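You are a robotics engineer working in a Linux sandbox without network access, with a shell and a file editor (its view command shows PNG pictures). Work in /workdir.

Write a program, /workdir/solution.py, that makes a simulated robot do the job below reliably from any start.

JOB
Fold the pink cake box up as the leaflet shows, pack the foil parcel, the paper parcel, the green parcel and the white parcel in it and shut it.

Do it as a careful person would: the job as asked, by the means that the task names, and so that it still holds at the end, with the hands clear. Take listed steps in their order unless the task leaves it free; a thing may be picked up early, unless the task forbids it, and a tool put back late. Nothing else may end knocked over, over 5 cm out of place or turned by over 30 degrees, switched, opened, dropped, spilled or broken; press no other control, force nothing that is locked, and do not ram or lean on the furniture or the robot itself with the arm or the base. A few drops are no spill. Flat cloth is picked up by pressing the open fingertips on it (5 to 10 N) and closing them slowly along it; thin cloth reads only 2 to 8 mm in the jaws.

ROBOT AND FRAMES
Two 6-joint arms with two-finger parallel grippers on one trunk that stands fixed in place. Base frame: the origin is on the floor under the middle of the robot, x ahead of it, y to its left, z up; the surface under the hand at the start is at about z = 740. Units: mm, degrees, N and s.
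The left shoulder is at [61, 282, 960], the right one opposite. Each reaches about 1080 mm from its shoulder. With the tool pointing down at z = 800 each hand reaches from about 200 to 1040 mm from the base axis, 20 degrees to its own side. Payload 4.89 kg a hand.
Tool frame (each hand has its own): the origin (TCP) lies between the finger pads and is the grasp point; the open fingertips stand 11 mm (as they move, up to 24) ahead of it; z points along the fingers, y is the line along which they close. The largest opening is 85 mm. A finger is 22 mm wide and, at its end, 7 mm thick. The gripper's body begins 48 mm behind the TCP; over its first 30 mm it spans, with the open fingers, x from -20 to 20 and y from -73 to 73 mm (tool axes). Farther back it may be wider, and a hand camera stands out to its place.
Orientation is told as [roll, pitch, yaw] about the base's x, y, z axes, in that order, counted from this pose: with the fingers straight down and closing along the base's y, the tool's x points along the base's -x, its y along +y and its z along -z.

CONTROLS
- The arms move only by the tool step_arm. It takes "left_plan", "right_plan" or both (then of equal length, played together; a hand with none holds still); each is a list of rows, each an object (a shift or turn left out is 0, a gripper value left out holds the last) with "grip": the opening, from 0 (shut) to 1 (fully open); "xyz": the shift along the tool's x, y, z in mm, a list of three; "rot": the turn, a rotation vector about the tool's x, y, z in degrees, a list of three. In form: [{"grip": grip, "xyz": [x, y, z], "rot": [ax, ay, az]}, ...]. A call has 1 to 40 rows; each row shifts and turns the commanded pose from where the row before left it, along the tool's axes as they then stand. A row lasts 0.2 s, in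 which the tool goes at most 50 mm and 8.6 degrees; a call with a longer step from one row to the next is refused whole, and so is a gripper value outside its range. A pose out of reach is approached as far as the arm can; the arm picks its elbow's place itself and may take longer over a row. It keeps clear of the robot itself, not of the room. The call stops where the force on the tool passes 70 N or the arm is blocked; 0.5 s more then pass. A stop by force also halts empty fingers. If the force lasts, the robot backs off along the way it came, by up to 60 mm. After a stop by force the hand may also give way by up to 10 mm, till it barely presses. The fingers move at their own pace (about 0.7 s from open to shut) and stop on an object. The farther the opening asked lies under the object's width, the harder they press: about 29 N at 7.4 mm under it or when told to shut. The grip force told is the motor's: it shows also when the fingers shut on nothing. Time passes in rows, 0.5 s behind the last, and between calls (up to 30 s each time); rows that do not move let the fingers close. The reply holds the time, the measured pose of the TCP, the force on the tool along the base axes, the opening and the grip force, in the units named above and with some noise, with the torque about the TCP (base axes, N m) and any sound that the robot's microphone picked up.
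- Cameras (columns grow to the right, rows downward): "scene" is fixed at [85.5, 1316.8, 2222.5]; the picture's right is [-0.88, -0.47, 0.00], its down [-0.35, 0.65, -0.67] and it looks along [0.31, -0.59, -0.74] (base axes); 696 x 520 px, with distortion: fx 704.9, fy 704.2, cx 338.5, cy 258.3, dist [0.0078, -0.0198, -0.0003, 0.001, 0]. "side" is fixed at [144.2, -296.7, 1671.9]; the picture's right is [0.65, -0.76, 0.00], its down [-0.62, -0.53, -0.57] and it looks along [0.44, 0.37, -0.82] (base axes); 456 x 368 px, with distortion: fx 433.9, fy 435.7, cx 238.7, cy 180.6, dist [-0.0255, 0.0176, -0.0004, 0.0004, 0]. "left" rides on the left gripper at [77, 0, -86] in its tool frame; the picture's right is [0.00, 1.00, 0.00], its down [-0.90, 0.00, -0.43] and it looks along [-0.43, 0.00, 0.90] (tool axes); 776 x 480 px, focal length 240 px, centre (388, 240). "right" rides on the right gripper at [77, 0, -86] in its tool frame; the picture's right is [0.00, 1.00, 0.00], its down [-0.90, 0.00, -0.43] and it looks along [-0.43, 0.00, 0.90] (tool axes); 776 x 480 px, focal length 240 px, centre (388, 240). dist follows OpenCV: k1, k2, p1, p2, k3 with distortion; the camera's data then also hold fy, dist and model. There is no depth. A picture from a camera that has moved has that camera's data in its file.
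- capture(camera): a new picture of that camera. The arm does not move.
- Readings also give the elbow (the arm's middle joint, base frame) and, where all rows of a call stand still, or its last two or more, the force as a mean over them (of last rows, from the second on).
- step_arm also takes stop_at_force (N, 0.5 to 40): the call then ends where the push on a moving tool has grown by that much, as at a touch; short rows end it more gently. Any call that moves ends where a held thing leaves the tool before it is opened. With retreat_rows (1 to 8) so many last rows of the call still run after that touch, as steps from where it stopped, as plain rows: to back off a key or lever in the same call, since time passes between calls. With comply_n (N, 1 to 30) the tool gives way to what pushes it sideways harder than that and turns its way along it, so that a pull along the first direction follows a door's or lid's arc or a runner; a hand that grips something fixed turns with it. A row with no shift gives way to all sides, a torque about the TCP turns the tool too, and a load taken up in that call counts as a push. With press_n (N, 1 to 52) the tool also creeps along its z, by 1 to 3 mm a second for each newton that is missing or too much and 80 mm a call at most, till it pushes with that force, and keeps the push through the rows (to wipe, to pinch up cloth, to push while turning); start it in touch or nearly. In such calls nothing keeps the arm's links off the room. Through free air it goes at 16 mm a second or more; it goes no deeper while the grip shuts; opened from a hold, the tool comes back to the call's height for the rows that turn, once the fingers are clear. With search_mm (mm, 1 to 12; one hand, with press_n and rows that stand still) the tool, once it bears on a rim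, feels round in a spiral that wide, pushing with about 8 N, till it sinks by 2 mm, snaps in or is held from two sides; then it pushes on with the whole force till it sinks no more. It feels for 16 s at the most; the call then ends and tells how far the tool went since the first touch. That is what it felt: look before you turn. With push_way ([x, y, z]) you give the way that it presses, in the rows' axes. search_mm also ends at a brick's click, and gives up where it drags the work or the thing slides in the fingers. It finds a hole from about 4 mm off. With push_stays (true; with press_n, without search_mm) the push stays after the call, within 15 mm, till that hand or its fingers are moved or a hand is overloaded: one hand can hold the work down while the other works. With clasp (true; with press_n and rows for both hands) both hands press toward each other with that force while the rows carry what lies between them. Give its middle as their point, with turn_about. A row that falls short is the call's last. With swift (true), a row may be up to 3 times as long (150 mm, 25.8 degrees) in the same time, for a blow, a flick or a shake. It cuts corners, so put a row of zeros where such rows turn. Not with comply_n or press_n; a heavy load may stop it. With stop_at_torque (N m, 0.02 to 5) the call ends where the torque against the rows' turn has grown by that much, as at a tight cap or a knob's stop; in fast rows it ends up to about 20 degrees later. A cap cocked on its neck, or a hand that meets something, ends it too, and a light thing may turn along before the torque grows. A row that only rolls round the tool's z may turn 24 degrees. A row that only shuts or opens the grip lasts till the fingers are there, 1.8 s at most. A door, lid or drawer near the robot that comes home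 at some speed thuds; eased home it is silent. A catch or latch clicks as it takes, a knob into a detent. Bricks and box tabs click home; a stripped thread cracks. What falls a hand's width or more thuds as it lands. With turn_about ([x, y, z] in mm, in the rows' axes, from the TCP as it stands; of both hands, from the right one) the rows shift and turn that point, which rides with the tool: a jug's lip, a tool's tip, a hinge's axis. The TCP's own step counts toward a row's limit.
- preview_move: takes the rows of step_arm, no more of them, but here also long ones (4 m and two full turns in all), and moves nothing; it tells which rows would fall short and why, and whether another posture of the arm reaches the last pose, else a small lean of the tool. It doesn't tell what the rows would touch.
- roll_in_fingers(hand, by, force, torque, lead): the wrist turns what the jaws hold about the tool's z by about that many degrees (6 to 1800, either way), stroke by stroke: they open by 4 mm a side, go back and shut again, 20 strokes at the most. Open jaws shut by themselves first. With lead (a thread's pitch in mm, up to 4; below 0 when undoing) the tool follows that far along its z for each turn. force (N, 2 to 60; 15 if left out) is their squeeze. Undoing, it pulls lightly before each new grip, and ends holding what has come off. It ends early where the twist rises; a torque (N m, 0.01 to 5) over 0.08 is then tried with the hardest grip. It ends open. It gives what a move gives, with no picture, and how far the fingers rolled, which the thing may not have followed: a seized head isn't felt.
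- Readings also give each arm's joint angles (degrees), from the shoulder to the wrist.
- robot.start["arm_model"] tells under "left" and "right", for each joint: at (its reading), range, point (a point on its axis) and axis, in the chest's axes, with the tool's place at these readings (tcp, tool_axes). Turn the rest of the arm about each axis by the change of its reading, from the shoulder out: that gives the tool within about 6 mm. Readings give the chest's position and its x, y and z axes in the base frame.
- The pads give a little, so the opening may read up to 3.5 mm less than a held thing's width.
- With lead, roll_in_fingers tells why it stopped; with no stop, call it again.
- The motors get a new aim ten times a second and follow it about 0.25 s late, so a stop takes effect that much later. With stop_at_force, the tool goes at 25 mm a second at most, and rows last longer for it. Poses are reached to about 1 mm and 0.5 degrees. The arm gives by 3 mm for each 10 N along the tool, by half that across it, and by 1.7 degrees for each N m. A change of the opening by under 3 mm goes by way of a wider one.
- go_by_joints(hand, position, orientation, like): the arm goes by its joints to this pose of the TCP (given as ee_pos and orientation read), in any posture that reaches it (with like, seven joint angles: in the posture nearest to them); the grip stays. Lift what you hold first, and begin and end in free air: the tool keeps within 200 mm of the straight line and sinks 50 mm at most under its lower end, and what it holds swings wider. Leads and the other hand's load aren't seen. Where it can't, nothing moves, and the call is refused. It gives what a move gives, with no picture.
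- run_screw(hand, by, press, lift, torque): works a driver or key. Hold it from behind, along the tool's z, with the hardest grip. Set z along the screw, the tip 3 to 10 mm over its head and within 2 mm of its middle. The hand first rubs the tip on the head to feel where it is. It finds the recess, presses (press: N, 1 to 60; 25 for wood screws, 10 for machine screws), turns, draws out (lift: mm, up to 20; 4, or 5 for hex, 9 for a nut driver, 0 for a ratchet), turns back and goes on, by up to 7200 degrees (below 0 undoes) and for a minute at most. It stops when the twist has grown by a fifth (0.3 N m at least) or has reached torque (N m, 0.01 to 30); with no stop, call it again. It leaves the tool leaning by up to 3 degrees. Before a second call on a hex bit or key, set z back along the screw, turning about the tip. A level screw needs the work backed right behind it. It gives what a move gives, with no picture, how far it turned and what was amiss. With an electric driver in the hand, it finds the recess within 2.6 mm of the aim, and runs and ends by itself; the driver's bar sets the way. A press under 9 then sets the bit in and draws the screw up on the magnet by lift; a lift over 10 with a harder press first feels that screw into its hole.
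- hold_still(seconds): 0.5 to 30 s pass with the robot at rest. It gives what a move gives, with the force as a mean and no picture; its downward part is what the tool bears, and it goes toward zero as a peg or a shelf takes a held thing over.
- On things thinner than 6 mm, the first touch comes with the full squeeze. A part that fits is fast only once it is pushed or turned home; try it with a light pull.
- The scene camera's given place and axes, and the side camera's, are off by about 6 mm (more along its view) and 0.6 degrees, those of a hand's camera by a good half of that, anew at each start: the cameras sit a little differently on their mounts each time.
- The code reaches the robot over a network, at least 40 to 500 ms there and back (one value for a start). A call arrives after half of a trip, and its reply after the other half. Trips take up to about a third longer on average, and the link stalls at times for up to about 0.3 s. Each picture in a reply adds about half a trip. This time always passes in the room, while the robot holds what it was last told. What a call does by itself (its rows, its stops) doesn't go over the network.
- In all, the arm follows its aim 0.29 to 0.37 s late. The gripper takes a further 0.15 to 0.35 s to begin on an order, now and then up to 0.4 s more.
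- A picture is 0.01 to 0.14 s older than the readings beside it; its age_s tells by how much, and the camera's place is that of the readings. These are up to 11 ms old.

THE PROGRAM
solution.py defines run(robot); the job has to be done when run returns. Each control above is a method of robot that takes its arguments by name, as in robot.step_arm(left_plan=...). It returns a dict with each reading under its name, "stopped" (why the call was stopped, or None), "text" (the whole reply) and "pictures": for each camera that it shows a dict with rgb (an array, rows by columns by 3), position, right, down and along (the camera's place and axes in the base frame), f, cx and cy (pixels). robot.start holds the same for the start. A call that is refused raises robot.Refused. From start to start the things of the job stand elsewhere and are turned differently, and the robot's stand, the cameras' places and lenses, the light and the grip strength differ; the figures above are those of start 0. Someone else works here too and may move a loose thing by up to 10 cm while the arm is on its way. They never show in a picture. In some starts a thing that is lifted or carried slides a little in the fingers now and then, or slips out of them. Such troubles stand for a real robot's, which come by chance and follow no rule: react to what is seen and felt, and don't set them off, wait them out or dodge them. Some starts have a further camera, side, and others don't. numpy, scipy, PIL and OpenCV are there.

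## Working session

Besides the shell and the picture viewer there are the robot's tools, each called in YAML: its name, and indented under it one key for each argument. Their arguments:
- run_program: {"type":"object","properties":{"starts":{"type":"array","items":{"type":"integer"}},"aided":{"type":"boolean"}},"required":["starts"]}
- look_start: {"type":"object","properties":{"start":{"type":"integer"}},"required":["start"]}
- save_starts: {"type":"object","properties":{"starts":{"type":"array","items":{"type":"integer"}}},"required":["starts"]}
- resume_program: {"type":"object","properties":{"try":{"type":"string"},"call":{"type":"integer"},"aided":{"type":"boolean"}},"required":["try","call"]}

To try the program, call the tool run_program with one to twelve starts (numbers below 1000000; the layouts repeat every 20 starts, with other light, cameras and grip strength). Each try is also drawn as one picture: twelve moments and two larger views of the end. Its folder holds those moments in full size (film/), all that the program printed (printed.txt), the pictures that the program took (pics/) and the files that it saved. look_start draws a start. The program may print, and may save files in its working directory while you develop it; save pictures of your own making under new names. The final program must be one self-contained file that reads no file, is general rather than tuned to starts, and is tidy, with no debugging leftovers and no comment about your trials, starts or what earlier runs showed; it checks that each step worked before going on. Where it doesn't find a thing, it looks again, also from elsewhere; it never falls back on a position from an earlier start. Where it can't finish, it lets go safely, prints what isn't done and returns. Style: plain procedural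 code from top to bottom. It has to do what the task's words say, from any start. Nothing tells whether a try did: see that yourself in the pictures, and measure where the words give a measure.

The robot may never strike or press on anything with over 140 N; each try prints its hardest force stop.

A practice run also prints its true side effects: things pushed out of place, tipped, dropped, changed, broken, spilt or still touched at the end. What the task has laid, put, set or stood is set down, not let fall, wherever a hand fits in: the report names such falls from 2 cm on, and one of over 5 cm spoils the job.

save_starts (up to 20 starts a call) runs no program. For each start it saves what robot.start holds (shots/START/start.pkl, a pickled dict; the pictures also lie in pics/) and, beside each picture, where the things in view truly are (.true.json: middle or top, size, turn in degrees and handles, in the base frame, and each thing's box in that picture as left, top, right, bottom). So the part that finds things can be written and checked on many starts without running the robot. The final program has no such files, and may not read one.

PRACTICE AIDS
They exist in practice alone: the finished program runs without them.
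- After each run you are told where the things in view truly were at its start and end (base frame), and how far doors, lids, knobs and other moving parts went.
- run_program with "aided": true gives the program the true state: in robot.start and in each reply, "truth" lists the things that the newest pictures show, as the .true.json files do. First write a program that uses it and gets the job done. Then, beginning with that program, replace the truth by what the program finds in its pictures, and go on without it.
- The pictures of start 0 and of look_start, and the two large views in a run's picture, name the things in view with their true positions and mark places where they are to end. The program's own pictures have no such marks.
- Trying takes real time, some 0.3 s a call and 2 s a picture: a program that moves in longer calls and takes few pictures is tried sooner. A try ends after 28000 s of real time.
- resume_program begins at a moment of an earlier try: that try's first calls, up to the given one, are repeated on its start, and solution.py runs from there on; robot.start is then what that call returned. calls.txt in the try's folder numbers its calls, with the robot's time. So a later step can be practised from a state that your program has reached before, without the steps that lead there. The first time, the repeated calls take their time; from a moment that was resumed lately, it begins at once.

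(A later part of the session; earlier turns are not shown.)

run_program:
  starts: [61,66,71,23,24,25]
  aided: true

```text
start 61: the program ran to its end; ended at 395 s after 146 calls; force stops 0; side effects: none; picture: runs/055_start61/film.png
truly, at the start (base frame, mm): pink cake box middle [466.0, 247.0, 741.0], turned -35.0 degrees; foil parcel middle [748.0, -115.0, 754.0], turned 95.0 degrees; pink cake box inside top [468.0, 251.0, 742.0], turned -35.0 degrees; paper parcel middle [687.0, -122.0, 754.0], turned 94.0 degrees; green parcel middle [625.0, -129.0, 754.0], turned 93.0 degrees; white parcel middle [564.0, -136.0, 754.0], turned 92.0 degrees; pink cake box right lid wing middle [680.0, 337.0, 741.0], turned to 0.0 degrees (shut 90.0, open 0.0); pink cake box right back ear middle [631.0, 249.0, 741.0], turned to 0.0 degrees (shut 90.0, open 0.0); pink cake box lid middle [579.0, 406.0, 741.0], turned to 0.0 degrees (shut 90.0, open 0.0); pink cake box back wall middle [523.0, 327.0, 741.0], turned to -0.0 degrees (shut 90.0, open 0.0); pink cake box right outer wall middle [579.0, 167.0, 741.0], turned to 0.0 degrees (shut 90.0, open 0.0); serving tray middle [656.0, -125.0, 745.0], turned 94.0 degrees; pink cake box tuck flap middle [634.0, 482.0, 741.0], turned to -0.0 degrees (shut 90.0, open 0.0); pink cake box right wall top middle [606.0, 147.0, 741.0], turned to 0.0 degrees (shut 90.0, open 0.0); pink cake box right inner wall middle [634.0, 128.0, 741.0], turned to 0.0 degrees (shut 90.0, open 0.0); pink cake box left lid wing middle [481.0, 479.0, 741.0], turned to 0.0 degrees (shut 90.0, open 0.0)
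truly, at the end (base frame, mm): pink cake box middle [466.0, 247.0, 741.0], turned -35.0 degrees; foil parcel middle [748.0, -113.0, 754.0], turned 95.0 degrees; pink cake box inside top [468.0, 251.0, 742.0], turned -35.0 degrees; paper parcel middle [594.0, -164.0, 764.0], turned 99.0 degrees; green parcel middle [615.0, -91.0, 754.0], turned 103.0 degrees; white parcel middle [554.0, -166.0, 754.0], turned 93.0 degrees; serving tray middle [656.0, -124.0, 745.0], turned 94.0 degrees; pink cake box right front ear middle [518.0, 91.0, 741.0], turned to -0.0 degrees (shut 90.0, open 0.0); pink cake box right inner wall middle [634.0, 128.0, 741.0], turned to 0.0 degrees (shut 90.0, open 0.0); pink cake box right wall top middle [606.0, 147.0, 741.0], turned to 0.0 degrees (shut 90.0, open 0.0); pink cake box right outer wall middle [579.0, 167.0, 741.0], turned to 0.0 degrees (shut 90.0, open 0.0); pink cake box front wall middle [409.0, 168.0, 741.0], turned to 0.0 degrees (shut 90.0, open 0.0); pink cake box left lid wing middle [481.0, 479.0, 741.0], turned to 0.0 degrees (shut 90.0, open 0.0); pink cake box right back ear middle [631.0, 249.0, 741.0], turned to 0.0 degrees (shut 90.0, open 0.0); pink cake box left back ear middle [414.0, 403.0, 741.0], turned to 0.0 degrees (shut 90.0, open 0.0); pink cake box tuck flap middle [634.0, 482.0, 741.0], turned to -0.0 degrees (shut 90.0, open 0.0)
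truly, parts that move: pink cake box right lid wing turns from 90 (shut) to 0 (open) degrees: 0 at the start, 0 to 0 on the way, 0 at the end; pink cake box right back ear turns from 90 (shut) to 0 (open) degrees: 0 at the start, 0 to 0 on the way, 0 at the end; pink cake box lid turns from 90 (shut) to 0 (open) degrees: 0 at the start, 0 to 0 on the way, 0 at the end; pink cake box back wall turns from 90 (shut) to 0 (open) degrees: -0 at the start, -0 to -0 on the way, -0 at the end; pink cake box right outer wall turns from 90 (shut) to 0 (open) degrees: 0 at the start, 0 to 0 on the way, 0 at the end; pink cake box tuck flap turns from 90 (shut) to 0 (open) degrees: -0 at the start, -0 to -0 on the way, -0 at the end; pink cake box right wall top turns from 90 (shut) to 0 (open) degrees: 0 at the start, 0 to 0 on the way, 0 at the end; pink cake box right inner wall turns from 90 (shut) to 0 (open) degrees: 0 at the start, 0 to 0 on the way, 0 at the end

start 66: the program ran to its end; ended at 154 s after 81 calls; force stops 0; side effects: paper parcel was let fall 3 cm into its place; picture: runs/055_start66/film.png
truly, at the start (base frame, mm): pink cake box middle [550.0, 264.0, 741.0], turned -74.0 degrees; foil parcel middle [712.0, -103.0, 754.0], turned 132.0 degrees; pink cake box inside top [554.0, 265.0, 742.0], turned -74.0 degrees; paper parcel middle [668.0, -146.0, 754.0], turned 131.0 degrees; green parcel middle [623.0, -189.0, 754.0], turned 130.0 degrees; white parcel middle [578.0, -232.0, 754.0], turned 129.0 degrees; blue dish cloth middle [740.0, -497.0, 759.0], its own corners [[835.0, -558.0, 743.0], [788.0, -466.0, 742.0], [703.0, -406.0, 741.0], [699.0, -608.0, 742.0]], 26% lying open; serving tray middle [645.0, -167.0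, 745.0], turned 131.0 degrees; pink cake box back wall middle [645.0, 292.0, 741.0], turned to -0.0 degrees (shut 90.0, open 0.0); pink cake box left outer wall middle [512.0, 397.0, 741.0], turned to 0.0 degrees (shut 90.0, open 0.0); pink cake box left back ear middle [606.0, 419.0, 741.0], turned to 0.0 degrees (shut 90.0, open 0.0); red tea towel middle [508.0, -502.0, 758.0], its own corners [[500.0, -603.0, 741.0], [449.0, -489.0, 743.0], [468.0, -403.0, 745.0], [614.0, -494.0, 741.0]], 21% lying open; pink cake box front wall middle [457.0, 237.0, 741.0], turned to 0.0 degrees (shut 90.0, open 0.0); pink cake box left wall top middle [502.0, 430.0, 741.0], turned to 0.0 degrees (shut 90.0, open 0.0); pink cake box lid middle [737.0, 319.0, 741.0], turned to 0.0 degrees (shut 90.0, open 0.0); pink cake box left front ear middle [420.0, 365.0, 741.0], turned to -0.0 degrees (shut 90.0, open 0.0)
truly, at the end (base frame, mm): pink cake box middle [550.0, 264.0, 741.0], turned -74.0 degrees; foil parcel middle [713.0, -103.0, 754.0], turned 132.0 degrees; pink cake box inside top [554.0, 265.0, 742.0], turned -74.0 degrees; paper parcel middle [639.0, -167.0, 771.0], turned 162.0 degrees; green parcel middle [623.0, -189.0, 754.0], turned 130.0 degrees; white parcel middle [578.0, -232.0, 754.0], turned 129.0 degrees; serving tray middle [645.0, -167.0, 745.0], turned 131.0 degrees; pink cake box right inner wall middle [608.0, 66.0, 741.0], turned to 0.0 degrees (shut 90.0, open 0.0); pink cake box right wall top middle [599.0, 99.0, 741.0], turned to 0.0 degrees (shut 90.0, open 0.0); pink cake box right outer wall middle [589.0, 132.0, 741.0], turned to 0.0 degrees (shut 90.0, open 0.0); pink cake box right front ear middle [495.0, 109.0, 741.0], turned to -0.0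 degrees (shut 90.0, open 0.0); blue dish cloth middle [740.0, -497.0, 759.0], its own corners [[835.0, -558.0, 743.0], [788.0, -466.0, 742.0], [703.0, -406.0, 741.0], [699.0, -608.0, 742.0]], 26% lying open; pink cake box right back ear middle [680.0, 164.0, 741.0], turned to 0.0 degrees (shut 90.0, open 0.0); red tea towel middle [508.0, -502.0, 758.0], its own corners [[500.0, -603.0, 741.0], [449.0, -489.0, 743.0], [468.0, -403.0, 745.0], [614.0, -494.0, 741.0]], 21% lying open; pink cake box left inner wall middle [492.0, 462.0, 741.0], turned to 0.0 degrees (shut 90.0, open 0.0); pink cake box left wall top middle [502.0, 430.0, 741.0], turned to 0.0 degrees (shut 90.0, open 0.0)
truly, parts that move: pink cake box back wall turns from 90 (shut) to 0 (open) degrees: -0 at the start, -0 to -0 on the way, -0 at the end; pink cake box left outer wall turns from 90 (shut) to 0 (open) degrees: 0 at the start, 0 to 0 on the way, 0 at the end; pink cake box left back ear turns from 90 (shut) to 0 (open) degrees: 0 at the start, 0 to 0 on the way, 0 at the end; pink cake box front wall turns from 90 (shut) to 0 (open) degrees: 0 at the start, 0 to 0 on the way, 0 at the end; pink cake box left wall top turns from 90 (shut) to 0 (open) degrees: 0 at the start, 0 to 0 on the way, 0 at the end; pink cake box lid turns from 90 (shut) to 0 (open) degrees: 0 at the start, 0 to 0 on the way, 0 at the end; pink cake box left front ear turns from 90 (shut) to 0 (open) degrees: -0 at the start, -0 to -0 on the way, -0 at the end; pink cake box left inner wall turns from 90 (shut) to 0 (open) degrees: 0 at the start, 0 to 0 on the way, 0 at the end

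start 71: the program ran to its end; ended at 296 s after 157 calls; force stops 0; side effects: paper parcel was let fall 5 cm into its place; picture: runs/055_start71/film.png
truly, at the start (base frame, mm): pink cake box middle [482.0, 299.0, 741.0], turned -103.0 degrees; foil parcel middle [565.0, -64.0, 754.0], turned 171.0 degrees; pink cake box inside top [486.0, 298.0, 742.0], turned -103.0 degrees; paper parcel middle [557.0, -126.0, 754.0], turned 170.0 degrees; green parcel middle [549.0, -187.0, 754.0], turned 169.0 degrees; white parcel middle [541.0, -249.0, 754.0], turned 168.0 degrees; pink cake box right back ear middle [547.0, 148.0, 741.0], turned to 0.0 degrees (shut 90.0, open 0.0); pink cake box right outer wall middle [452.0, 164.0, 741.0], turned to 0.0 degrees (shut 90.0, open 0.0); pink cake box back wall middle [578.0, 277.0, 741.0], turned to -0.0 degrees (shut 90.0, open 0.0); pink cake box right wall top middle [444.0, 130.0, 741.0], turned to 0.0 degrees (shut 90.0, open 0.0); pink cake box right inner wall middle [437.0, 97.0, 741.0], turned to 0.0 degrees (shut 90.0, open 0.0); pink cake box right lid wing middle [648.0, 137.0, 741.0], turned to 0.0 degrees (shut 90.0, open 0.0); pink cake box lid middle [672.0, 256.0, 741.0], turned to 0.0 degrees (shut 90.0, open 0.0); pink cake box right front ear middle [359.0, 190.0, 741.0], turned to -0.0 degrees (shut 90.0, open 0.0); pink cake box front wall middle [386.0, 320.0, 741.0], turned to 0.0 degrees (shut 90.0, open 0.0); pink cake box left back ear middle [605.0, 408.0, 741.0], turned to 0.0 degrees (shut 90.0, open 0.0)
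truly, at the end (base frame, mm): pink cake box middle [482.0, 299.0, 741.0], turned -103.0 degrees; foil parcel middle [564.0, -64.0, 754.0], turned 171.0 degrees; pink cake box inside top [486.0, 298.0, 742.0], turned -103.0 degrees; paper parcel middle [556.0, -126.0, 754.0], turned 169.0 degrees; green parcel middle [548.0, -187.0, 754.0], turned 169.0 degrees; white parcel middle [540.0, -248.0, 754.0], turned 168.0 degrees; serving tray middle [551.0, -156.0, 745.0], turned 170.0 degrees; red tea towel middle [458.0, -452.0, 758.0], its own corners [[450.0, -553.0, 741.0], [399.0, -440.0, 743.0], [418.0, -353.0, 745.0], [564.0, -444.0, 741.0]], 21% lying open; blue dish cloth middle [690.0, -448.0, 759.0], its own corners [[785.0, -509.0, 743.0], [738.0, -417.0, 742.0], [653.0, -357.0, 741.0], [648.0, -558.0, 742.0]], 26% lying open; pink cake box right inner wall middle [437.0, 97.0, 741.0], turned to 0.0 degrees (shut 90.0, open 0.0); pink cake box right wall top middle [444.0, 130.0, 741.0], turned to 0.0 degrees (shut 90.0, open 0.0); pink cake box right back ear middle [547.0, 148.0, 741.0], turned to 0.0 degrees (shut 90.0, open 0.0); pink cake box right lid wing middle [648.0, 137.0, 741.0], turned to 0.0 degrees (shut 90.0, open 0.0); pink cake box right outer wall middle [452.0, 164.0, 741.0], turned to 0.0 degrees (shut 90.0, open 0.0); pink cake box left inner wall middle [527.0, 500.0, 741.0], turned to 0.0 degrees (shut 90.0, open 0.0); pink cake box left wall top middle [519.0, 467.0, 741.0], turned to 0.0 degrees (shut 90.0, open 0.0)
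truly, parts that move: pink cake box right back ear turns from 90 (shut) to 0 (open) degrees: 0 at the start, 0 to 0 on the way, 0 at the end; pink cake box right outer wall turns from 90 (shut) to 0 (open) degrees: 0 at the start, 0 to 0 on the way, 0 at the end; pink cake box back wall turns from 90 (shut) to 0 (open) degrees: -0 at the start, -0 to -0 on the way, -0 at the end; pink cake box right wall top turns from 90 (shut) to 0 (open) degrees: 0 at the start, 0 to 0 on the way, 0 at the end; pink cake box right inner wall turns from 90 (shut) to 0 (open) degrees: 0 at the start, 0 to 0 on the way, 0 at the end; pink cake box right lid wing turns from 90 (shut) to 0 (open) degrees: 0 at the start, 0 to 0 on the way, 0 at the end; pink cake box lid turns from 90 (shut) to 0 (open) degrees: 0 at the start, 0 to 0 on the way, 0 at the end; pink cake box right front ear turns from 90 (shut) to 0 (open) degrees: -0 at the start, -0 to -0 on the way, -0 at the end

start 23: the program ran to its end; ended at 387 s after 200 calls; force stops 0; side effects: none; picture: runs/055_start23/film.png
truly, at the start (base frame, mm): pink cake box middle [491.0, 273.0, 741.0], turned -84.0 degrees; foil parcel middle [670.0, -20.0, 754.0], turned 171.0 degrees; pink cake box inside top [495.0, 274.0, 742.0], turned -84.0 degrees; paper parcel middle [662.0, -82.0, 754.0], turned 170.0 degrees; green parcel middle [655.0, -143.0, 754.0], turned 169.0 degrees; white parcel middle [648.0, -205.0, 754.0], turned 168.0 degrees; pink cake box left back ear middle [572.0, 416.0, 741.0], turned to 0.0 degrees (shut 90.0, open 0.0); pink cake box back wall middle [588.0, 284.0, 741.0], turned to -0.0 degrees (shut 90.0, open 0.0); pink cake box left lid wing middle [673.0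, 416.0, 741.0], turned to 0.0 degrees (shut 90.0, open 0.0); pink cake box lid middle [684.0, 295.0, 741.0], turned to 0.0 degrees (shut 90.0, open 0.0); pink cake box left outer wall middle [475.0, 411.0, 741.0], turned to 0.0 degrees (shut 90.0, open 0.0); serving tray middle [658.0, -112.0, 745.0], turned 170.0 degrees; pink cake box left wall top middle [472.0, 445.0, 741.0], turned to 0.0 degrees (shut 90.0, open 0.0); pink cake box left inner wall middle [468.0, 478.0, 741.0], turned to 0.0 degrees (shut 90.0, open 0.0); pink cake box tuck flap middle [778.0, 305.0, 741.0], turned to -0.0 degrees (shut 90.0, open 0.0); pink cake box left front ear middle [380.0, 395.0, 741.0], turned to -0.0 degrees (shut 90.0, open 0.0)
truly, at the end (base frame, mm): pink cake box middle [491.0, 273.0, 741.0], turned -84.0 degrees; foil parcel middle [667.0, -20.0, 754.0], turned 172.0 degrees; pink cake box inside top [495.0, 274.0, 742.0], turned -84.0 degrees; paper parcel middle [662.0, -81.0, 754.0], turned 170.0 degrees; green parcel middle [655.0, -142.0, 754.0], turned 169.0 degrees; white parcel middle [676.0, -224.0, 754.0], turned 170.0 degrees; serving tray middle [656.0, -112.0, 745.0], turned 171.0 degrees; pink cake box right inner wall middle [513.0, 69.0, 741.0], turned to 0.0 degrees (shut 90.0, open 0.0); pink cake box right wall top middle [510.0, 102.0, 741.0], turned to 0.0 degrees (shut 90.0, open 0.0); pink cake box right back ear middle [601.0, 152.0, 741.0], turned to 0.0 degrees (shut 90.0, open 0.0); blue dish cloth middle [690.0, -448.0, 759.0], its own corners [[785.0, -509.0, 743.0], [738.0, -417.0, 742.0], [653.0, -357.0, 741.0], [648.0, -558.0, 742.0]], 26% lying open; pink cake box right outer wall middle [506.0, 136.0, 741.0], turned to 0.0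 degrees (shut 90.0, open 0.0); pink cake box right lid wing middle [700.0, 174.0, 741.0], turned to 0.0 degrees (shut 90.0, open 0.0); red tea towel middle [458.0, -452.0, 758.0], its own corners [[450.0, -553.0, 741.0], [399.0, -440.0, 743.0], [418.0, -353.0, 745.0], [564.0, -444.0, 741.0]], 21% lying open; pink cake box right front ear middle [409.0, 131.0, 741.0], turned to -0.0 degrees (shut 90.0, open 0.0); pink cake box left inner wall middle [468.0, 478.0, 741.0], turned to 0.0 degrees (shut 90.0, open 0.0)
truly, parts that move: pink cake box left back ear turns from 90 (shut) to 0 (open) degrees: 0 at the start, 0 to 0 on the way, 0 at the end; pink cake box back wall turns from 90 (shut) to 0 (open) degrees: -0 at the start, -0 to -0 on the way, -0 at the end; pink cake box left lid wing turns from 90 (shut) to 0 (open) degrees: 0 at the start, 0 to 0 on the way, 0 at the end; pink cake box lid turns from 90 (shut) to 0 (open) degrees: 0 at the start, 0 to 0 on the way, 0 at the end; pink cake box left outer wall turns from 90 (shut) to 0 (open) degrees: 0 at the start, 0 to 0 on the way, 0 at the end; pink cake box left wall top turns from 90 (shut) to 0 (open) degrees: 0 at the start, 0 to 0 on the way, 0 at the end; pink cake box left inner wall turns from 90 (shut) to 0 (open) degrees: 0 at the start, 0 to 0 on the way, 0 at the end; pink cake box tuck flap turns from 90 (shut) to 0 (open) degrees: -0 at the start, -0 to -0 on the way, -0 at the end

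start 24: the program ran to its end; ended at 304 s after 159 calls; force stops 0; side effects: paper parcel was let fall 5 cm into its place; picture: runs/055_start24/film.png
truly, at the start (base frame, mm): pink cake box middle [575.0, 193.0, 741.0], turned -113.0 degrees; foil parcel middle [546.0, -113.0, 754.0], turned -142.0 degrees; pink cake box inside top [579.0, 191.0, 742.0], turned -113.0 degrees; paper parcel middle [586.0, -160.0, 754.0], turned -143.0 degrees; green parcel middle [625.0, -208.0, 754.0], turned -144.0 degrees; white parcel middle [665.0, -255.0, 754.0], turned -145.0 degrees; blue dish cloth middle [690.0, -498.0, 759.0], its own corners [[785.0, -559.0, 743.0], [738.0, -467.0, 742.0], [653.0, -407.0, 741.0], [648.0, -608.0, 742.0]], 26% lying open; pink cake box back wall middle [665.0, 154.0, 741.0], turned to -0.0 degrees (shut 90.0, open 0.0); pink cake box left back ear middle [717.0, 277.0, 741.0], turned to 0.0 degrees (shut 90.0, open 0.0); pink cake box left outer wall middle [630.0, 320.0, 741.0], turned to 0.0 degrees (shut 90.0, open 0.0); pink cake box lid middle [754.0, 115.0, 741.0], turned to 0.0 degrees (shut 90.0, open 0.0); pink cake box front wall middle [486.0, 232.0, 741.0], turned to 0.0 degrees (shut 90.0, open 0.0); pink cake box left wall top middle [644.0, 351.0, 741.0], turned to 0.0 degrees (shut 90.0, open 0.0); pink cake box right back ear middle [611.0, 32.0, 741.0], turned to 0.0 degrees (shut 90.0, open 0.0); pink cake box right outer wall middle [521.0, 66.0, 741.0], turned to 0.0 degrees (shut 90.0, open 0.0); serving tray middle [605.0, -184.0, 745.0], turned -143.0 degrees
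truly, at the end (base frame, mm): pink cake box middle [575.0, 193.0, 741.0], turned -113.0 degrees; foil parcel middle [544.0, -114.0, 754.0], turned -141.0 degrees; pink cake box inside top [579.0, 191.0, 742.0], turned -113.0 degrees; paper parcel middle [586.0, -157.0, 754.0], turned -141.0 degrees; green parcel middle [626.0, -208.0, 754.0], turned -143.0 degrees; white parcel middle [664.0, -256.0, 754.0], turned -144.0 degrees; serving tray middle [604.0, -185.0, 745.0], turned -142.0 degrees; pink cake box right lid wing middle [708.0, 3.0, 741.0], turned to 0.0 degrees (shut 90.0, open 0.0); pink cake box right back ear middle [611.0, 32.0, 741.0], turned to 0.0 degrees (shut 90.0, open 0.0); pink cake box right inner wall middle [494.0, 4.0, 741.0], turned to 0.0 degrees (shut 90.0, open 0.0); pink cake box right wall top middle [507.0, 35.0, 741.0], turned to 0.0 degrees (shut 90.0, open 0.0); blue dish cloth middle [690.0, -498.0, 759.0], its own corners [[785.0, -559.0, 743.0], [738.0, -467.0, 742.0], [653.0, -407.0, 741.0], [648.0, -608.0, 742.0]], 26% lying open; pink cake box right outer wall middle [521.0, 66.0, 741.0], turned to 0.0 degrees (shut 90.0, open 0.0); red tea towel middle [458.0, -502.0, 758.0], its own corners [[450.0, -603.0, 741.0], [399.0, -490.0, 743.0], [418.0, -403.0, 745.0], [564.0, -494.0, 741.0]], 21% lying open; pink cake box lid middle [754.0, 115.0, 741.0], turned to 0.0 degrees (shut 90.0, open 0.0); pink cake box tuck flap middle [840.0, 78.0, 741.0], turned to -0.0 degrees (shut 90.0, open 0.0)
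truly, parts that move: pink cake box back wall turns from 90 (shut) to 0 (open) degrees: -0 at the start, -0 to -0 on the way, -0 at the end; pink cake box left back ear turns from 90 (shut) to 0 (open) degrees: 0 at the start, 0 to 0 on the way, 0 at the end; pink cake box left outer wall turns from 90 (shut) to 0 (open) degrees: 0 at the start, 0 to 0 on the way, 0 at the end; pink cake box lid turns from 90 (shut) to 0 (open) degrees: 0 at the start, 0 to 0 on the way, 0 at the end; pink cake box front wall turns from 90 (shut) to 0 (open) degrees: 0 at the start, 0 to 0 on the way, 0 at the end; pink cake box left wall top turns from 90 (shut) to 0 (open) degrees: 0 at the start, 0 to 0 on the way, 0 at the end; pink cake box right back ear turns from 90 (shut) to 0 (open) degrees: 0 at the start, 0 to 0 on the way, 0 at the end; pink cake box right outer wall turns from 90 (shut) to 0 (open) degrees: 0 at the start, 0 to 0 on the way, 0 at the end

start 25: the program ran to its end; ended at 573 s after 240 calls; force stops 0; side effects: none; picture: runs/055_start25/film.png
truly, at the start (base frame, mm): pink cake box middle [451.0, 199.0, 741.0], turned -91.0 degrees; foil parcel middle [745.0, -232.0, 754.0], turned 65.0 degrees; pink cake box inside top [455.0, 199.0, 742.0], turned -91.0 degrees; paper parcel middle [688.0, -208.0, 754.0], turned 64.0 degrees; green parcel middle [632.0, -183.0, 754.0], turned 63.0 degrees; white parcel middle [575.0, -159.0, 754.0], turned 62.0 degrees; serving tray middle [660.0, -195.0, 745.0], turned 64.0 degrees; pink cake box lid middle [646.0, 196.0, 741.0], turned to 0.0 degrees (shut 90.0, open 0.0); pink cake box back wall middle [550.0, 197.0, 741.0], turned to -0.0 degrees (shut 90.0, open 0.0); pink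 cake box left lid wing middle [651.0, 318.0, 741.0], turned to 0.0 degrees (shut 90.0, open 0.0); pink cake box tuck flap middle [740.0, 194.0, 741.0], turned to -0.0 degrees (shut 90.0, open 0.0); pink cake box right lid wing middle [646.0, 74.0, 741.0], turned to 0.0 degrees (shut 90.0, open 0.0); pink cake box left back ear middle [550.0, 331.0, 741.0], turned to 0.0 degrees (shut 90.0, open 0.0); pink cake box right back ear middle [546.0, 64.0, 741.0], turned to 0.0 degrees (shut 90.0, open 0.0); blue dish cloth middle [640.0, -498.0, 759.0], its own corners [[735.0, -559.0, 743.0], [688.0, -467.0, 742.0], [603.0, -407.0, 741.0], [598.0, -608.0, 742.0]], 26% lying open; pink cake box left outer wall middle [454.0, 337.0, 741.0], turned to 0.0 degrees (shut 90.0, open 0.0)
truly, at the end (base frame, mm): pink cake box middle [451.0, 199.0, 741.0], turned -91.0 degrees; foil parcel middle [745.0, -233.0, 754.0], turned 66.0 degrees; pink cake box inside top [455.0, 199.0, 742.0], turned -91.0 degrees; paper parcel middle [688.0, -207.0, 754.0], turned 64.0 degrees; green parcel middle [632.0, -182.0, 754.0], turned 63.0 degrees; white parcel middle [590.0, -128.0, 754.0], turned 61.0 degrees; serving tray middle [660.0, -196.0, 745.0], turned 65.0 degrees; pink cake box right inner wall middle [448.0, -7.0, 741.0], turned to 0.0 degrees (shut 90.0, open 0.0); pink cake box right lid wing middle [646.0, 74.0, 741.0], turned to 0.0 degrees (shut 90.0, open 0.0); pink cake box right back ear middle [546.0, 64.0, 741.0], turned to 0.0 degrees (shut 90.0, open 0.0); pink cake box right wall top middle [448.0, 27.0, 741.0], turned to 0.0 degrees (shut 90.0, open 0.0); pink cake box right outer wall middle [449.0, 61.0, 741.0], turned to 0.0 degrees (shut 90.0, open 0.0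); blue dish cloth middle [640.0, -498.0, 759.0], its own corners [[735.0, -559.0, 743.0], [688.0, -467.0, 742.0], [603.0, -407.0, 741.0], [598.0, -608.0, 742.0]], 26% lying open; pink cake box right front ear middle [353.0, 68.0, 741.0], turned to -0.0 degrees (shut 90.0, open 0.0); pink cake box lid middle [646.0, 196.0, 741.0], turned to 0.0 degrees (shut 90.0, open 0.0); red tea towel middle [408.0, -502.0, 758.0], its own corners [[400.0, -603.0, 741.0], [349.0, -490.0, 743.0], [368.0, -403.0, 745.0], [514.0, -494.0, 741.0]], 21% lying open
truly, parts that move: pink cake box lid turns from 90 (shut) to 0 (open) degrees: 0 at the start, 0 to 0 on the way, 0 at the end; pink cake box back wall turns from 90 (shut) to 0 (open) degrees: -0 at the start, -0 to -0 on the way, -0 at the end; pink cake box left lid wing turns from 90 (shut) to 0 (open) degrees: 0 at the start, 0 to 0 on the way, 0 at the end; pink cake box tuck flap turns from 90 (shut) to 0 (open) degrees: -0 at the start, -0 to -0 on the way, -0 at the end; pink cake box right lid wing turns from 90 (shut) to 0 (open) degrees: 0 at the start, 0 to 0 on the way, 0 at the end; pink cake box left back ear turns from 90 (shut) to 0 (open) degrees: 0 at the start, 0 to 0 on the way, 0 at the end; pink cake box right back ear turns from 90 (shut) to 0 (open) degrees: 0 at the start, 0 to 0 on the way, 0 at the end; pink cake box left outer wall turns from 90 (shut) to 0 (open) degrees: 0 at the start, 0 to 0 on the way, 0 at the end
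```

```bash
cd /workdir; ./mk final; for r in runs/055_*; do echo $r; grep -E "CASE|TAKEN|back|FAILED|left " $r/log.txt | cut -c1-170; done
```

```text
runs/055_start23
CASE 90 0 0 dropped f[  2 -61  14]1/0 p[-3 91 29]-1/32 g[-3 62 14]-1/0 w[ -7 126  14]-1/0 tray [658.0, -112.0, 745.0]
TAKEN
back f[  2 -61  14]1/0 p[ 0  0 14]-0/0 g[-38  63  14]-1/0 w[-39 139  14]-0/0 tray [658.0, -112.0, 745.0]
CASE 28 0 20 dropped f[  2 -61  14]1/0 p[ 4 17 23]10/34 g[-2 62 14]-1/0 w[-39 139  14]-0/0 tray [658.0, -112.0, 745.0]
TAKEN
back f[  5 -61  14]2/0 p[-1  1 14]-0/0 g[-36  63  14]-1/0 w[-38 139  14]-0/0 tray [656.0, -112.0, 745.0]
CASE 55 -25 -15 dropped f[  5 -61  14]2/0 p[-29  55  34]-14/0 g[-4 61 14]-1/0 w[-38 139  14]-0/0 tray [656.0, -112.0, 745.0]
TAKEN
back f[  5 -61  14]2/0 p[ 0  0 14]-0/0 g[-4 61 14]-1/0 w[-38 139  14]-0/0 tray [656.0, -112.0, 745.0]
runs/055_start24
CASE 90 0 0 dropped f[-3 61 14]1/0 p[  3 -90  34]-1/0 g[  3 -62  14]-1/0 w[   6 -124   14]-2/0 tray [605.0, -184.0, 745.0]
TAKEN
back f[-3 61 14]1/0 p[ 1  0 14]-0/0 g[  3 -62  14]-1/0 w[   6 -124   14]-2/0 tray [605.0, -184.0, 745.0]
CASE 28 0 20 dropped f[-3 61 14]1/0 p[ -8 -14  14]1/0 g[  4 -63  14]-0/0 w[   6 -124   14]-2/0 tray [605.0, -184.0, 745.0]
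TAKEN
back f[-5 62 14]1/0 p[-1 -1 14]-0/0 g[ 37 -63  14]-0/0 w[   4 -124   14]-1/0 tray [603.0, -185.0, 745.0]
CASE 55 -25 -15 dropped f[-5 62 14]2/0 p[ 0  2 14]2/0 g[  2 -63  14]-0/0 w[   4 -124   14]-1/0 tray [604.0, -185.0, 745.0]
TAKEN
back f[-5 62 14]2/0 p[ 3  2 14]2/0 g[  2 -63  14]-0/0 w[   4 -124   14]-1/0 tray [604.0, -185.0, 745.0]
runs/055_start25
CASE 90 0 0 dropped f[  4 -62  14]1/0 p[-2 88 34]-2/0 g[-2 61 14]-1/0 w[ -6 122  14]-2/0 tray [660.0, -195.0, 745.0]
TAKEN
back f[  4 -62  14]1/0 p[-4 90 34]-3/0 g[-3 62 14]-1/0 w[ -6 122  14]-2/0 tray [660.0, -195.0, 745.0]
CASE 28 0 20 dropped f[  3 -63  14]2/0 p[ 7  0 14]11/0 g[27 58 14]-2/0 w[ 29 123  14]-3/0 tray [660.0, -196.0, 745.0]
TAKEN
back f[  3 -63  14]2/0 p[ 0  0 14]0/0 g[27 58 14]-2/0 w[ 29 123  14]-3/0 tray [660.0, -196.0, 745.0]
CASE 55 -25 -15 dropped f[  3 -63  14]2/0 p[-27  54  34]-15/0 g[-3 60 14]-2/0 w[ 29 123  14]-3/0 tray [660.0, -196.0, 745.0]
TAKEN
back f[  3 -63  14]2/0 p[ 1  0 14]0/0 g[-3 60 14]-2/0 w[ 29 123  14]-3/0 tray [660.0, -196.0, 745.0]
runs/055_start61
CASE 90 0 0 dropped f[  3 -62  14]1/0 p[-7 89 34]-1/0 g[-3 62 14]-1/0 w[ -5 123  14]-2/0 tray [656.0, -125.0, 745.0]
TAKEN
back f[  3 -62  14]1/0 p[-6 91 34]0/0 g[-3 62 14]-1/0 w[ -5 123  14]-2/0 tray [656.0, -125.0, 745.0]
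FAILED the fingers did not get round the parcel
left f[  5 -62  14]1/0 p[-35  95  24]5/30 g[36 69 14]9/0 w[-34 135  14]-1/0 tray [656.0, -124.0, 745.0]
runs/055_start66
CASE 45 5 35 dropped f[  4 -61  14]2/0 p[ 3 37 31]33/26 g[-4 63 14]-0/0 w[ -7 125  14]-1/0 tray [645.0, -167.0, 745.0]
FAILED the fingers did not get round the parcel
left f[  3 -62  14]2/0 p[ 2 36 31]32/26 g[-4 63 14]-0/0 w[ -7 125  14]-1/0 tray [645.0, -167.0, 745.0]
runs/055_start71
CASE 90 0 0 dropped f[  5 -62  14]1/0 p[-4 90 34]0/0 g[-2 62 14]-1/0 w[ -5 124  14]-2/0 tray [552.0, -156.0, 745.0]
TAKEN
back f[  5 -62  14]1/0 p[ 2  1 14]0/0 g[-2 62 14]-1/0 w[ -5 124  14]-2/0 tray [552.0, -156.0, 745.0]
CASE 28 0 20 dropped f[  5 -62  14]1/0 p[ 7 17 14]5/0 g[-2 62 14]-1/0 w[ -5 124  14]-2/0 tray [552.0, -156.0, 745.0]
TAKEN
back f[  6 -62  14]1/0 p[ 3  0 14]-1/0 g[-35  63  14]-2/0 w[ -4 123  14]-2/0 tray [551.0, -156.0, 745.0]
CASE 55 -25 -15 dropped f[  6 -62  14]1/0 p[-26  53  34]-16/0 g[ 0 60 14]-1/0 w[ -4 123  14]-2/0 tray [551.0, -156.0, 745.0]
TAKEN
back f[  6 -62  14]1/0 p[ 2  1 14]-1/0 g[ 0 60 14]-1/0 w[ -4 123  14]-2/0 tray [551.0, -156.0, 745.0]
```

```bash
cd /workdir; for r in 25 61; do sed -n '/CASE 90/,/^back/p' runs/055_start$r/log.txt | cut -c1-150 | head -24; done;  sed -n '/CASE 45/,/^left/p' runs/055_start66/log.txt | cut -c1-150 | head -30
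```

```text
CASE 90 0 0 dropped f[  4 -62  14]1/0 p[-2 88 34]-2/0 g[-2 61 14]-1/0 w[ -6 122  14]-2/0 tray [660.0, -195.0, 745.0]
34    parcels foil:[-169.1   73.6]-3 c0.96 white:[170.2 -73.6]4 c0.90 paper:[-4.5  0.2]5 c0.67
35 r[ 160 -368  120] F[ 1  0 -1] 
36    parcels paper:[-1.4 -0.7]-0 c0.75 TOP unknown:at[ 629.6 -182.7   61.6] c0.69 foil:[-169.5   72.5]-6 c0.65
37 r[ 162 -368   67] F[ 0  0 -1] w51.3 
38 r[ 163 -368   32] F[0 0 0] w51.3 
39 r[ 162 -368   30] F[-1  0  0] w35.9 
TAKEN
41 r[ 169 -372   88] F[0 1 0] w29.7 SLIP 
42 r[ 244 -402   30] F[ 0 -1  0] w29.7 
43 r[ 244 -403    5] F[-1 -1  1] w29.7 TOUCH 
44 r[ 244 -403    6] F[ 0 -1  0] w40.4 
45 r[ 244 -403  119] F[0 0 0] w40.4 
back f[  4 -62  14]1/0 p[-4 90 34]-3/0 g[-3 62 14]-1/0 w[ -6 122  14]-2/0 tray [660.0, -195.0, 745.0]
CASE 90 0 0 dropped f[  3 -62  14]1/0 p[-7 89 34]-1/0 g[-3 62 14]-1/0 w[ -5 123  14]-2/0 tray [656.0, -125.0, 745.0]
44    parcels foil:[-184.7  -21.8]-3 c0.98 white:[184.   22.7]3 c0.81 paper:[ 6.4 -4.3]-0 c0.78 unknown:at[ 625.3 -101.2   93.1] c0.51 EDGE
45 r[-234 -336  123] F[0 0 1] 
46    parcels paper:[ 0.5 -1.3]-0 c0.85 TOP unknown:at[ 625.1 -130.8   92.7] c0.68 foil:[-176.7  -23.1]-3 c0.63 TOP
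47 r[-235 -330   70] F[0 0 0] w51.2 
48 r[-235 -330   33] F[ 0 -2  0] w51.2 
49 r[-235 -330   31] F[ 0 -1 -1] w36.1 
TAKEN
51 r[-222 -343   88] F[ 0  0 -1] w30.3 SLIP 
52 r[-173 -394   29] F[ 0 -1 -1] w29.9 
53 r[-174 -393    5] F[0 1 1] w29.9 TOUCH 
54 r[-174 -393    6] F[-1  0 -1] w39.9 
55 r[-172 -394  119] F[-1  0  0] w39.9 
back f[  3 -62  14]1/0 p[-6 91 34]0/0 g[-3 62 14]-1/0 w[ -5 123  14]-2/0 tray [656.0, -125.0, 745.0]
CASE 45 5 35 dropped f[  4 -61  14]2/0 p[ 3 37 31]33/26 g[-4 63 14]-0/0 w[ -7 125  14]-1/0 tray [645.0, -167.0, 745.0]
34    parcels white:[0.6 0.2]-0 c1.00 foil:[0.2 0.3]1 c0.92 paper:[ 3.5 -4.3]6 c0.77
35 r[ -34 -444  121] F[-1  0  0] 
36    parcels white:[1.1 1.6]-0 c0.94 white:[134.8 129.3]4 c0.74 paper:[ 3.5 -3.4]-0 c0.68
37 r[ -33 -443   48] F[0 1 0] w51.3 
38 r[ -33 -443   25] F[0 0 1] w51.3 TOUCH 
39 r[ -33 -443   25] F[1 2 1] w51.3 
40 r[ -34 -442  120] F[ 0  1 -1] w51.3 
42    parcels white:[0.6 0.5]0 c1.00 foil:[-1.2  0.8]-1 c0.93 paper:[ 2.8 -3.7]5 c0.78
43 r[ -32 -445  122] F[0 1 0] 
44    parcels white:[1.1 1.5]0 c0.95 white:[134.8 129.3]3 c0.73 paper:[ 2.5 -3.4]0 c0.68 foil:[ 23.6 -59.2]88 c0.60
45    parcels white:[0.1 2.8]-0 c0.88 white:[133.8 129.7]2 c0.75 paper:[ 3.5 -4. ]2 c0.68
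47    parcels white:[0.7 0.3]0 c1.00 foil:[-0.7 -0.6]-1 c0.92 paper:[ 2.6 -3.2]5 c0.77
48 r[ -33 -444  121] F[-1 -1  1] 
49    parcels white:[0.3 3. ]0 c0.88 white:[134.3 129.4]2 c0.76 paper:[ 3.9 -4. ]6 c0.65 foil:[ 24.5 -58.4]90 c0.60
50 r[ -31 -444  121] F[-1  0  1] 
51    parcels white:[1.2 1.6]-0 c0.95 white:[134.2 129.2]4 c0.75 unknown:at[ 623.4 -187.6  128.6] c0.65 foil:[ 23.8 -59. ]-90 c0.60
53    parcels white:[-0.5  1. ]-0 c1.00 foil:[5.5 4.5]0 c0.98 paper:[1.4 4.7]-3 c0.88 unknown:at[ 642.9 -213.4  131.3] c0.50
54 r[ -34 -435  120] F[0 0 1] 
55    parcels white:[1.1 1. ]-0 c0.93 white:[134.9 130.5]5 c0.77 paper:[-6.3  3.4]-0 c0.62 TOP
56 r[ -41 -433  143] F[-1  1  0] 
57    parcels white:[1.4 1.5]-0 c0.96 white:[133.2 130.1]4 c0.82 paper:[ 4.4 -5.6]5 c0.69
58 r[ -32 -445   48] F[-1 -1  0] w51.2 
59 r[ -31 -446   25] F[-1  0  2] w51.2 TOUCH 
60 r[ -31 -446   25] F[-1  0  0] w51.2 
61 r[ -32 -446  120] F[ 1  0 -1] w51.2 
63    parcels white:[0.7 0.6]0 c1.00 foil:[-0.  -0.4]-1 c0.94 paper:[ 3.  -3.5]5 c0.77
64 r[ -35 -443  122] F[ 1 -1  0] 
65    parcels white:[1.5 1.7]0 c0.94 white:[134.7 129.7]2 c0.71 paper:[ 4.1 -3.8]2 c0.68 foil:[ 24.1 -58.6]88 c0.60
66    parcels white:[1.5 1.8]-0 c0.94 white:[134.3 129.8]2 c0.75 paper:[ 4.9 -4.6]7 c0.65 foil:[ 24.1 -58.4]89 c0.61
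```

```bash
cd /workdir && ls src && wc -l src/* && ./mk final && wc -l solution.py
```

```text
a_base.py
b_move.py
c_see.py
d_room.py
e_look.py
f_fold.py
g_pack.py
h_run.py
  123 src/a_base.py
  211 src/b_move.py
  115 src/c_see.py
   67 src/d_room.py
   77 src/e_look.py
  399 src/f_fold.py
  271 src/g_pack.py
  120 src/h_run.py
 1383 total
1383 solution.py
```

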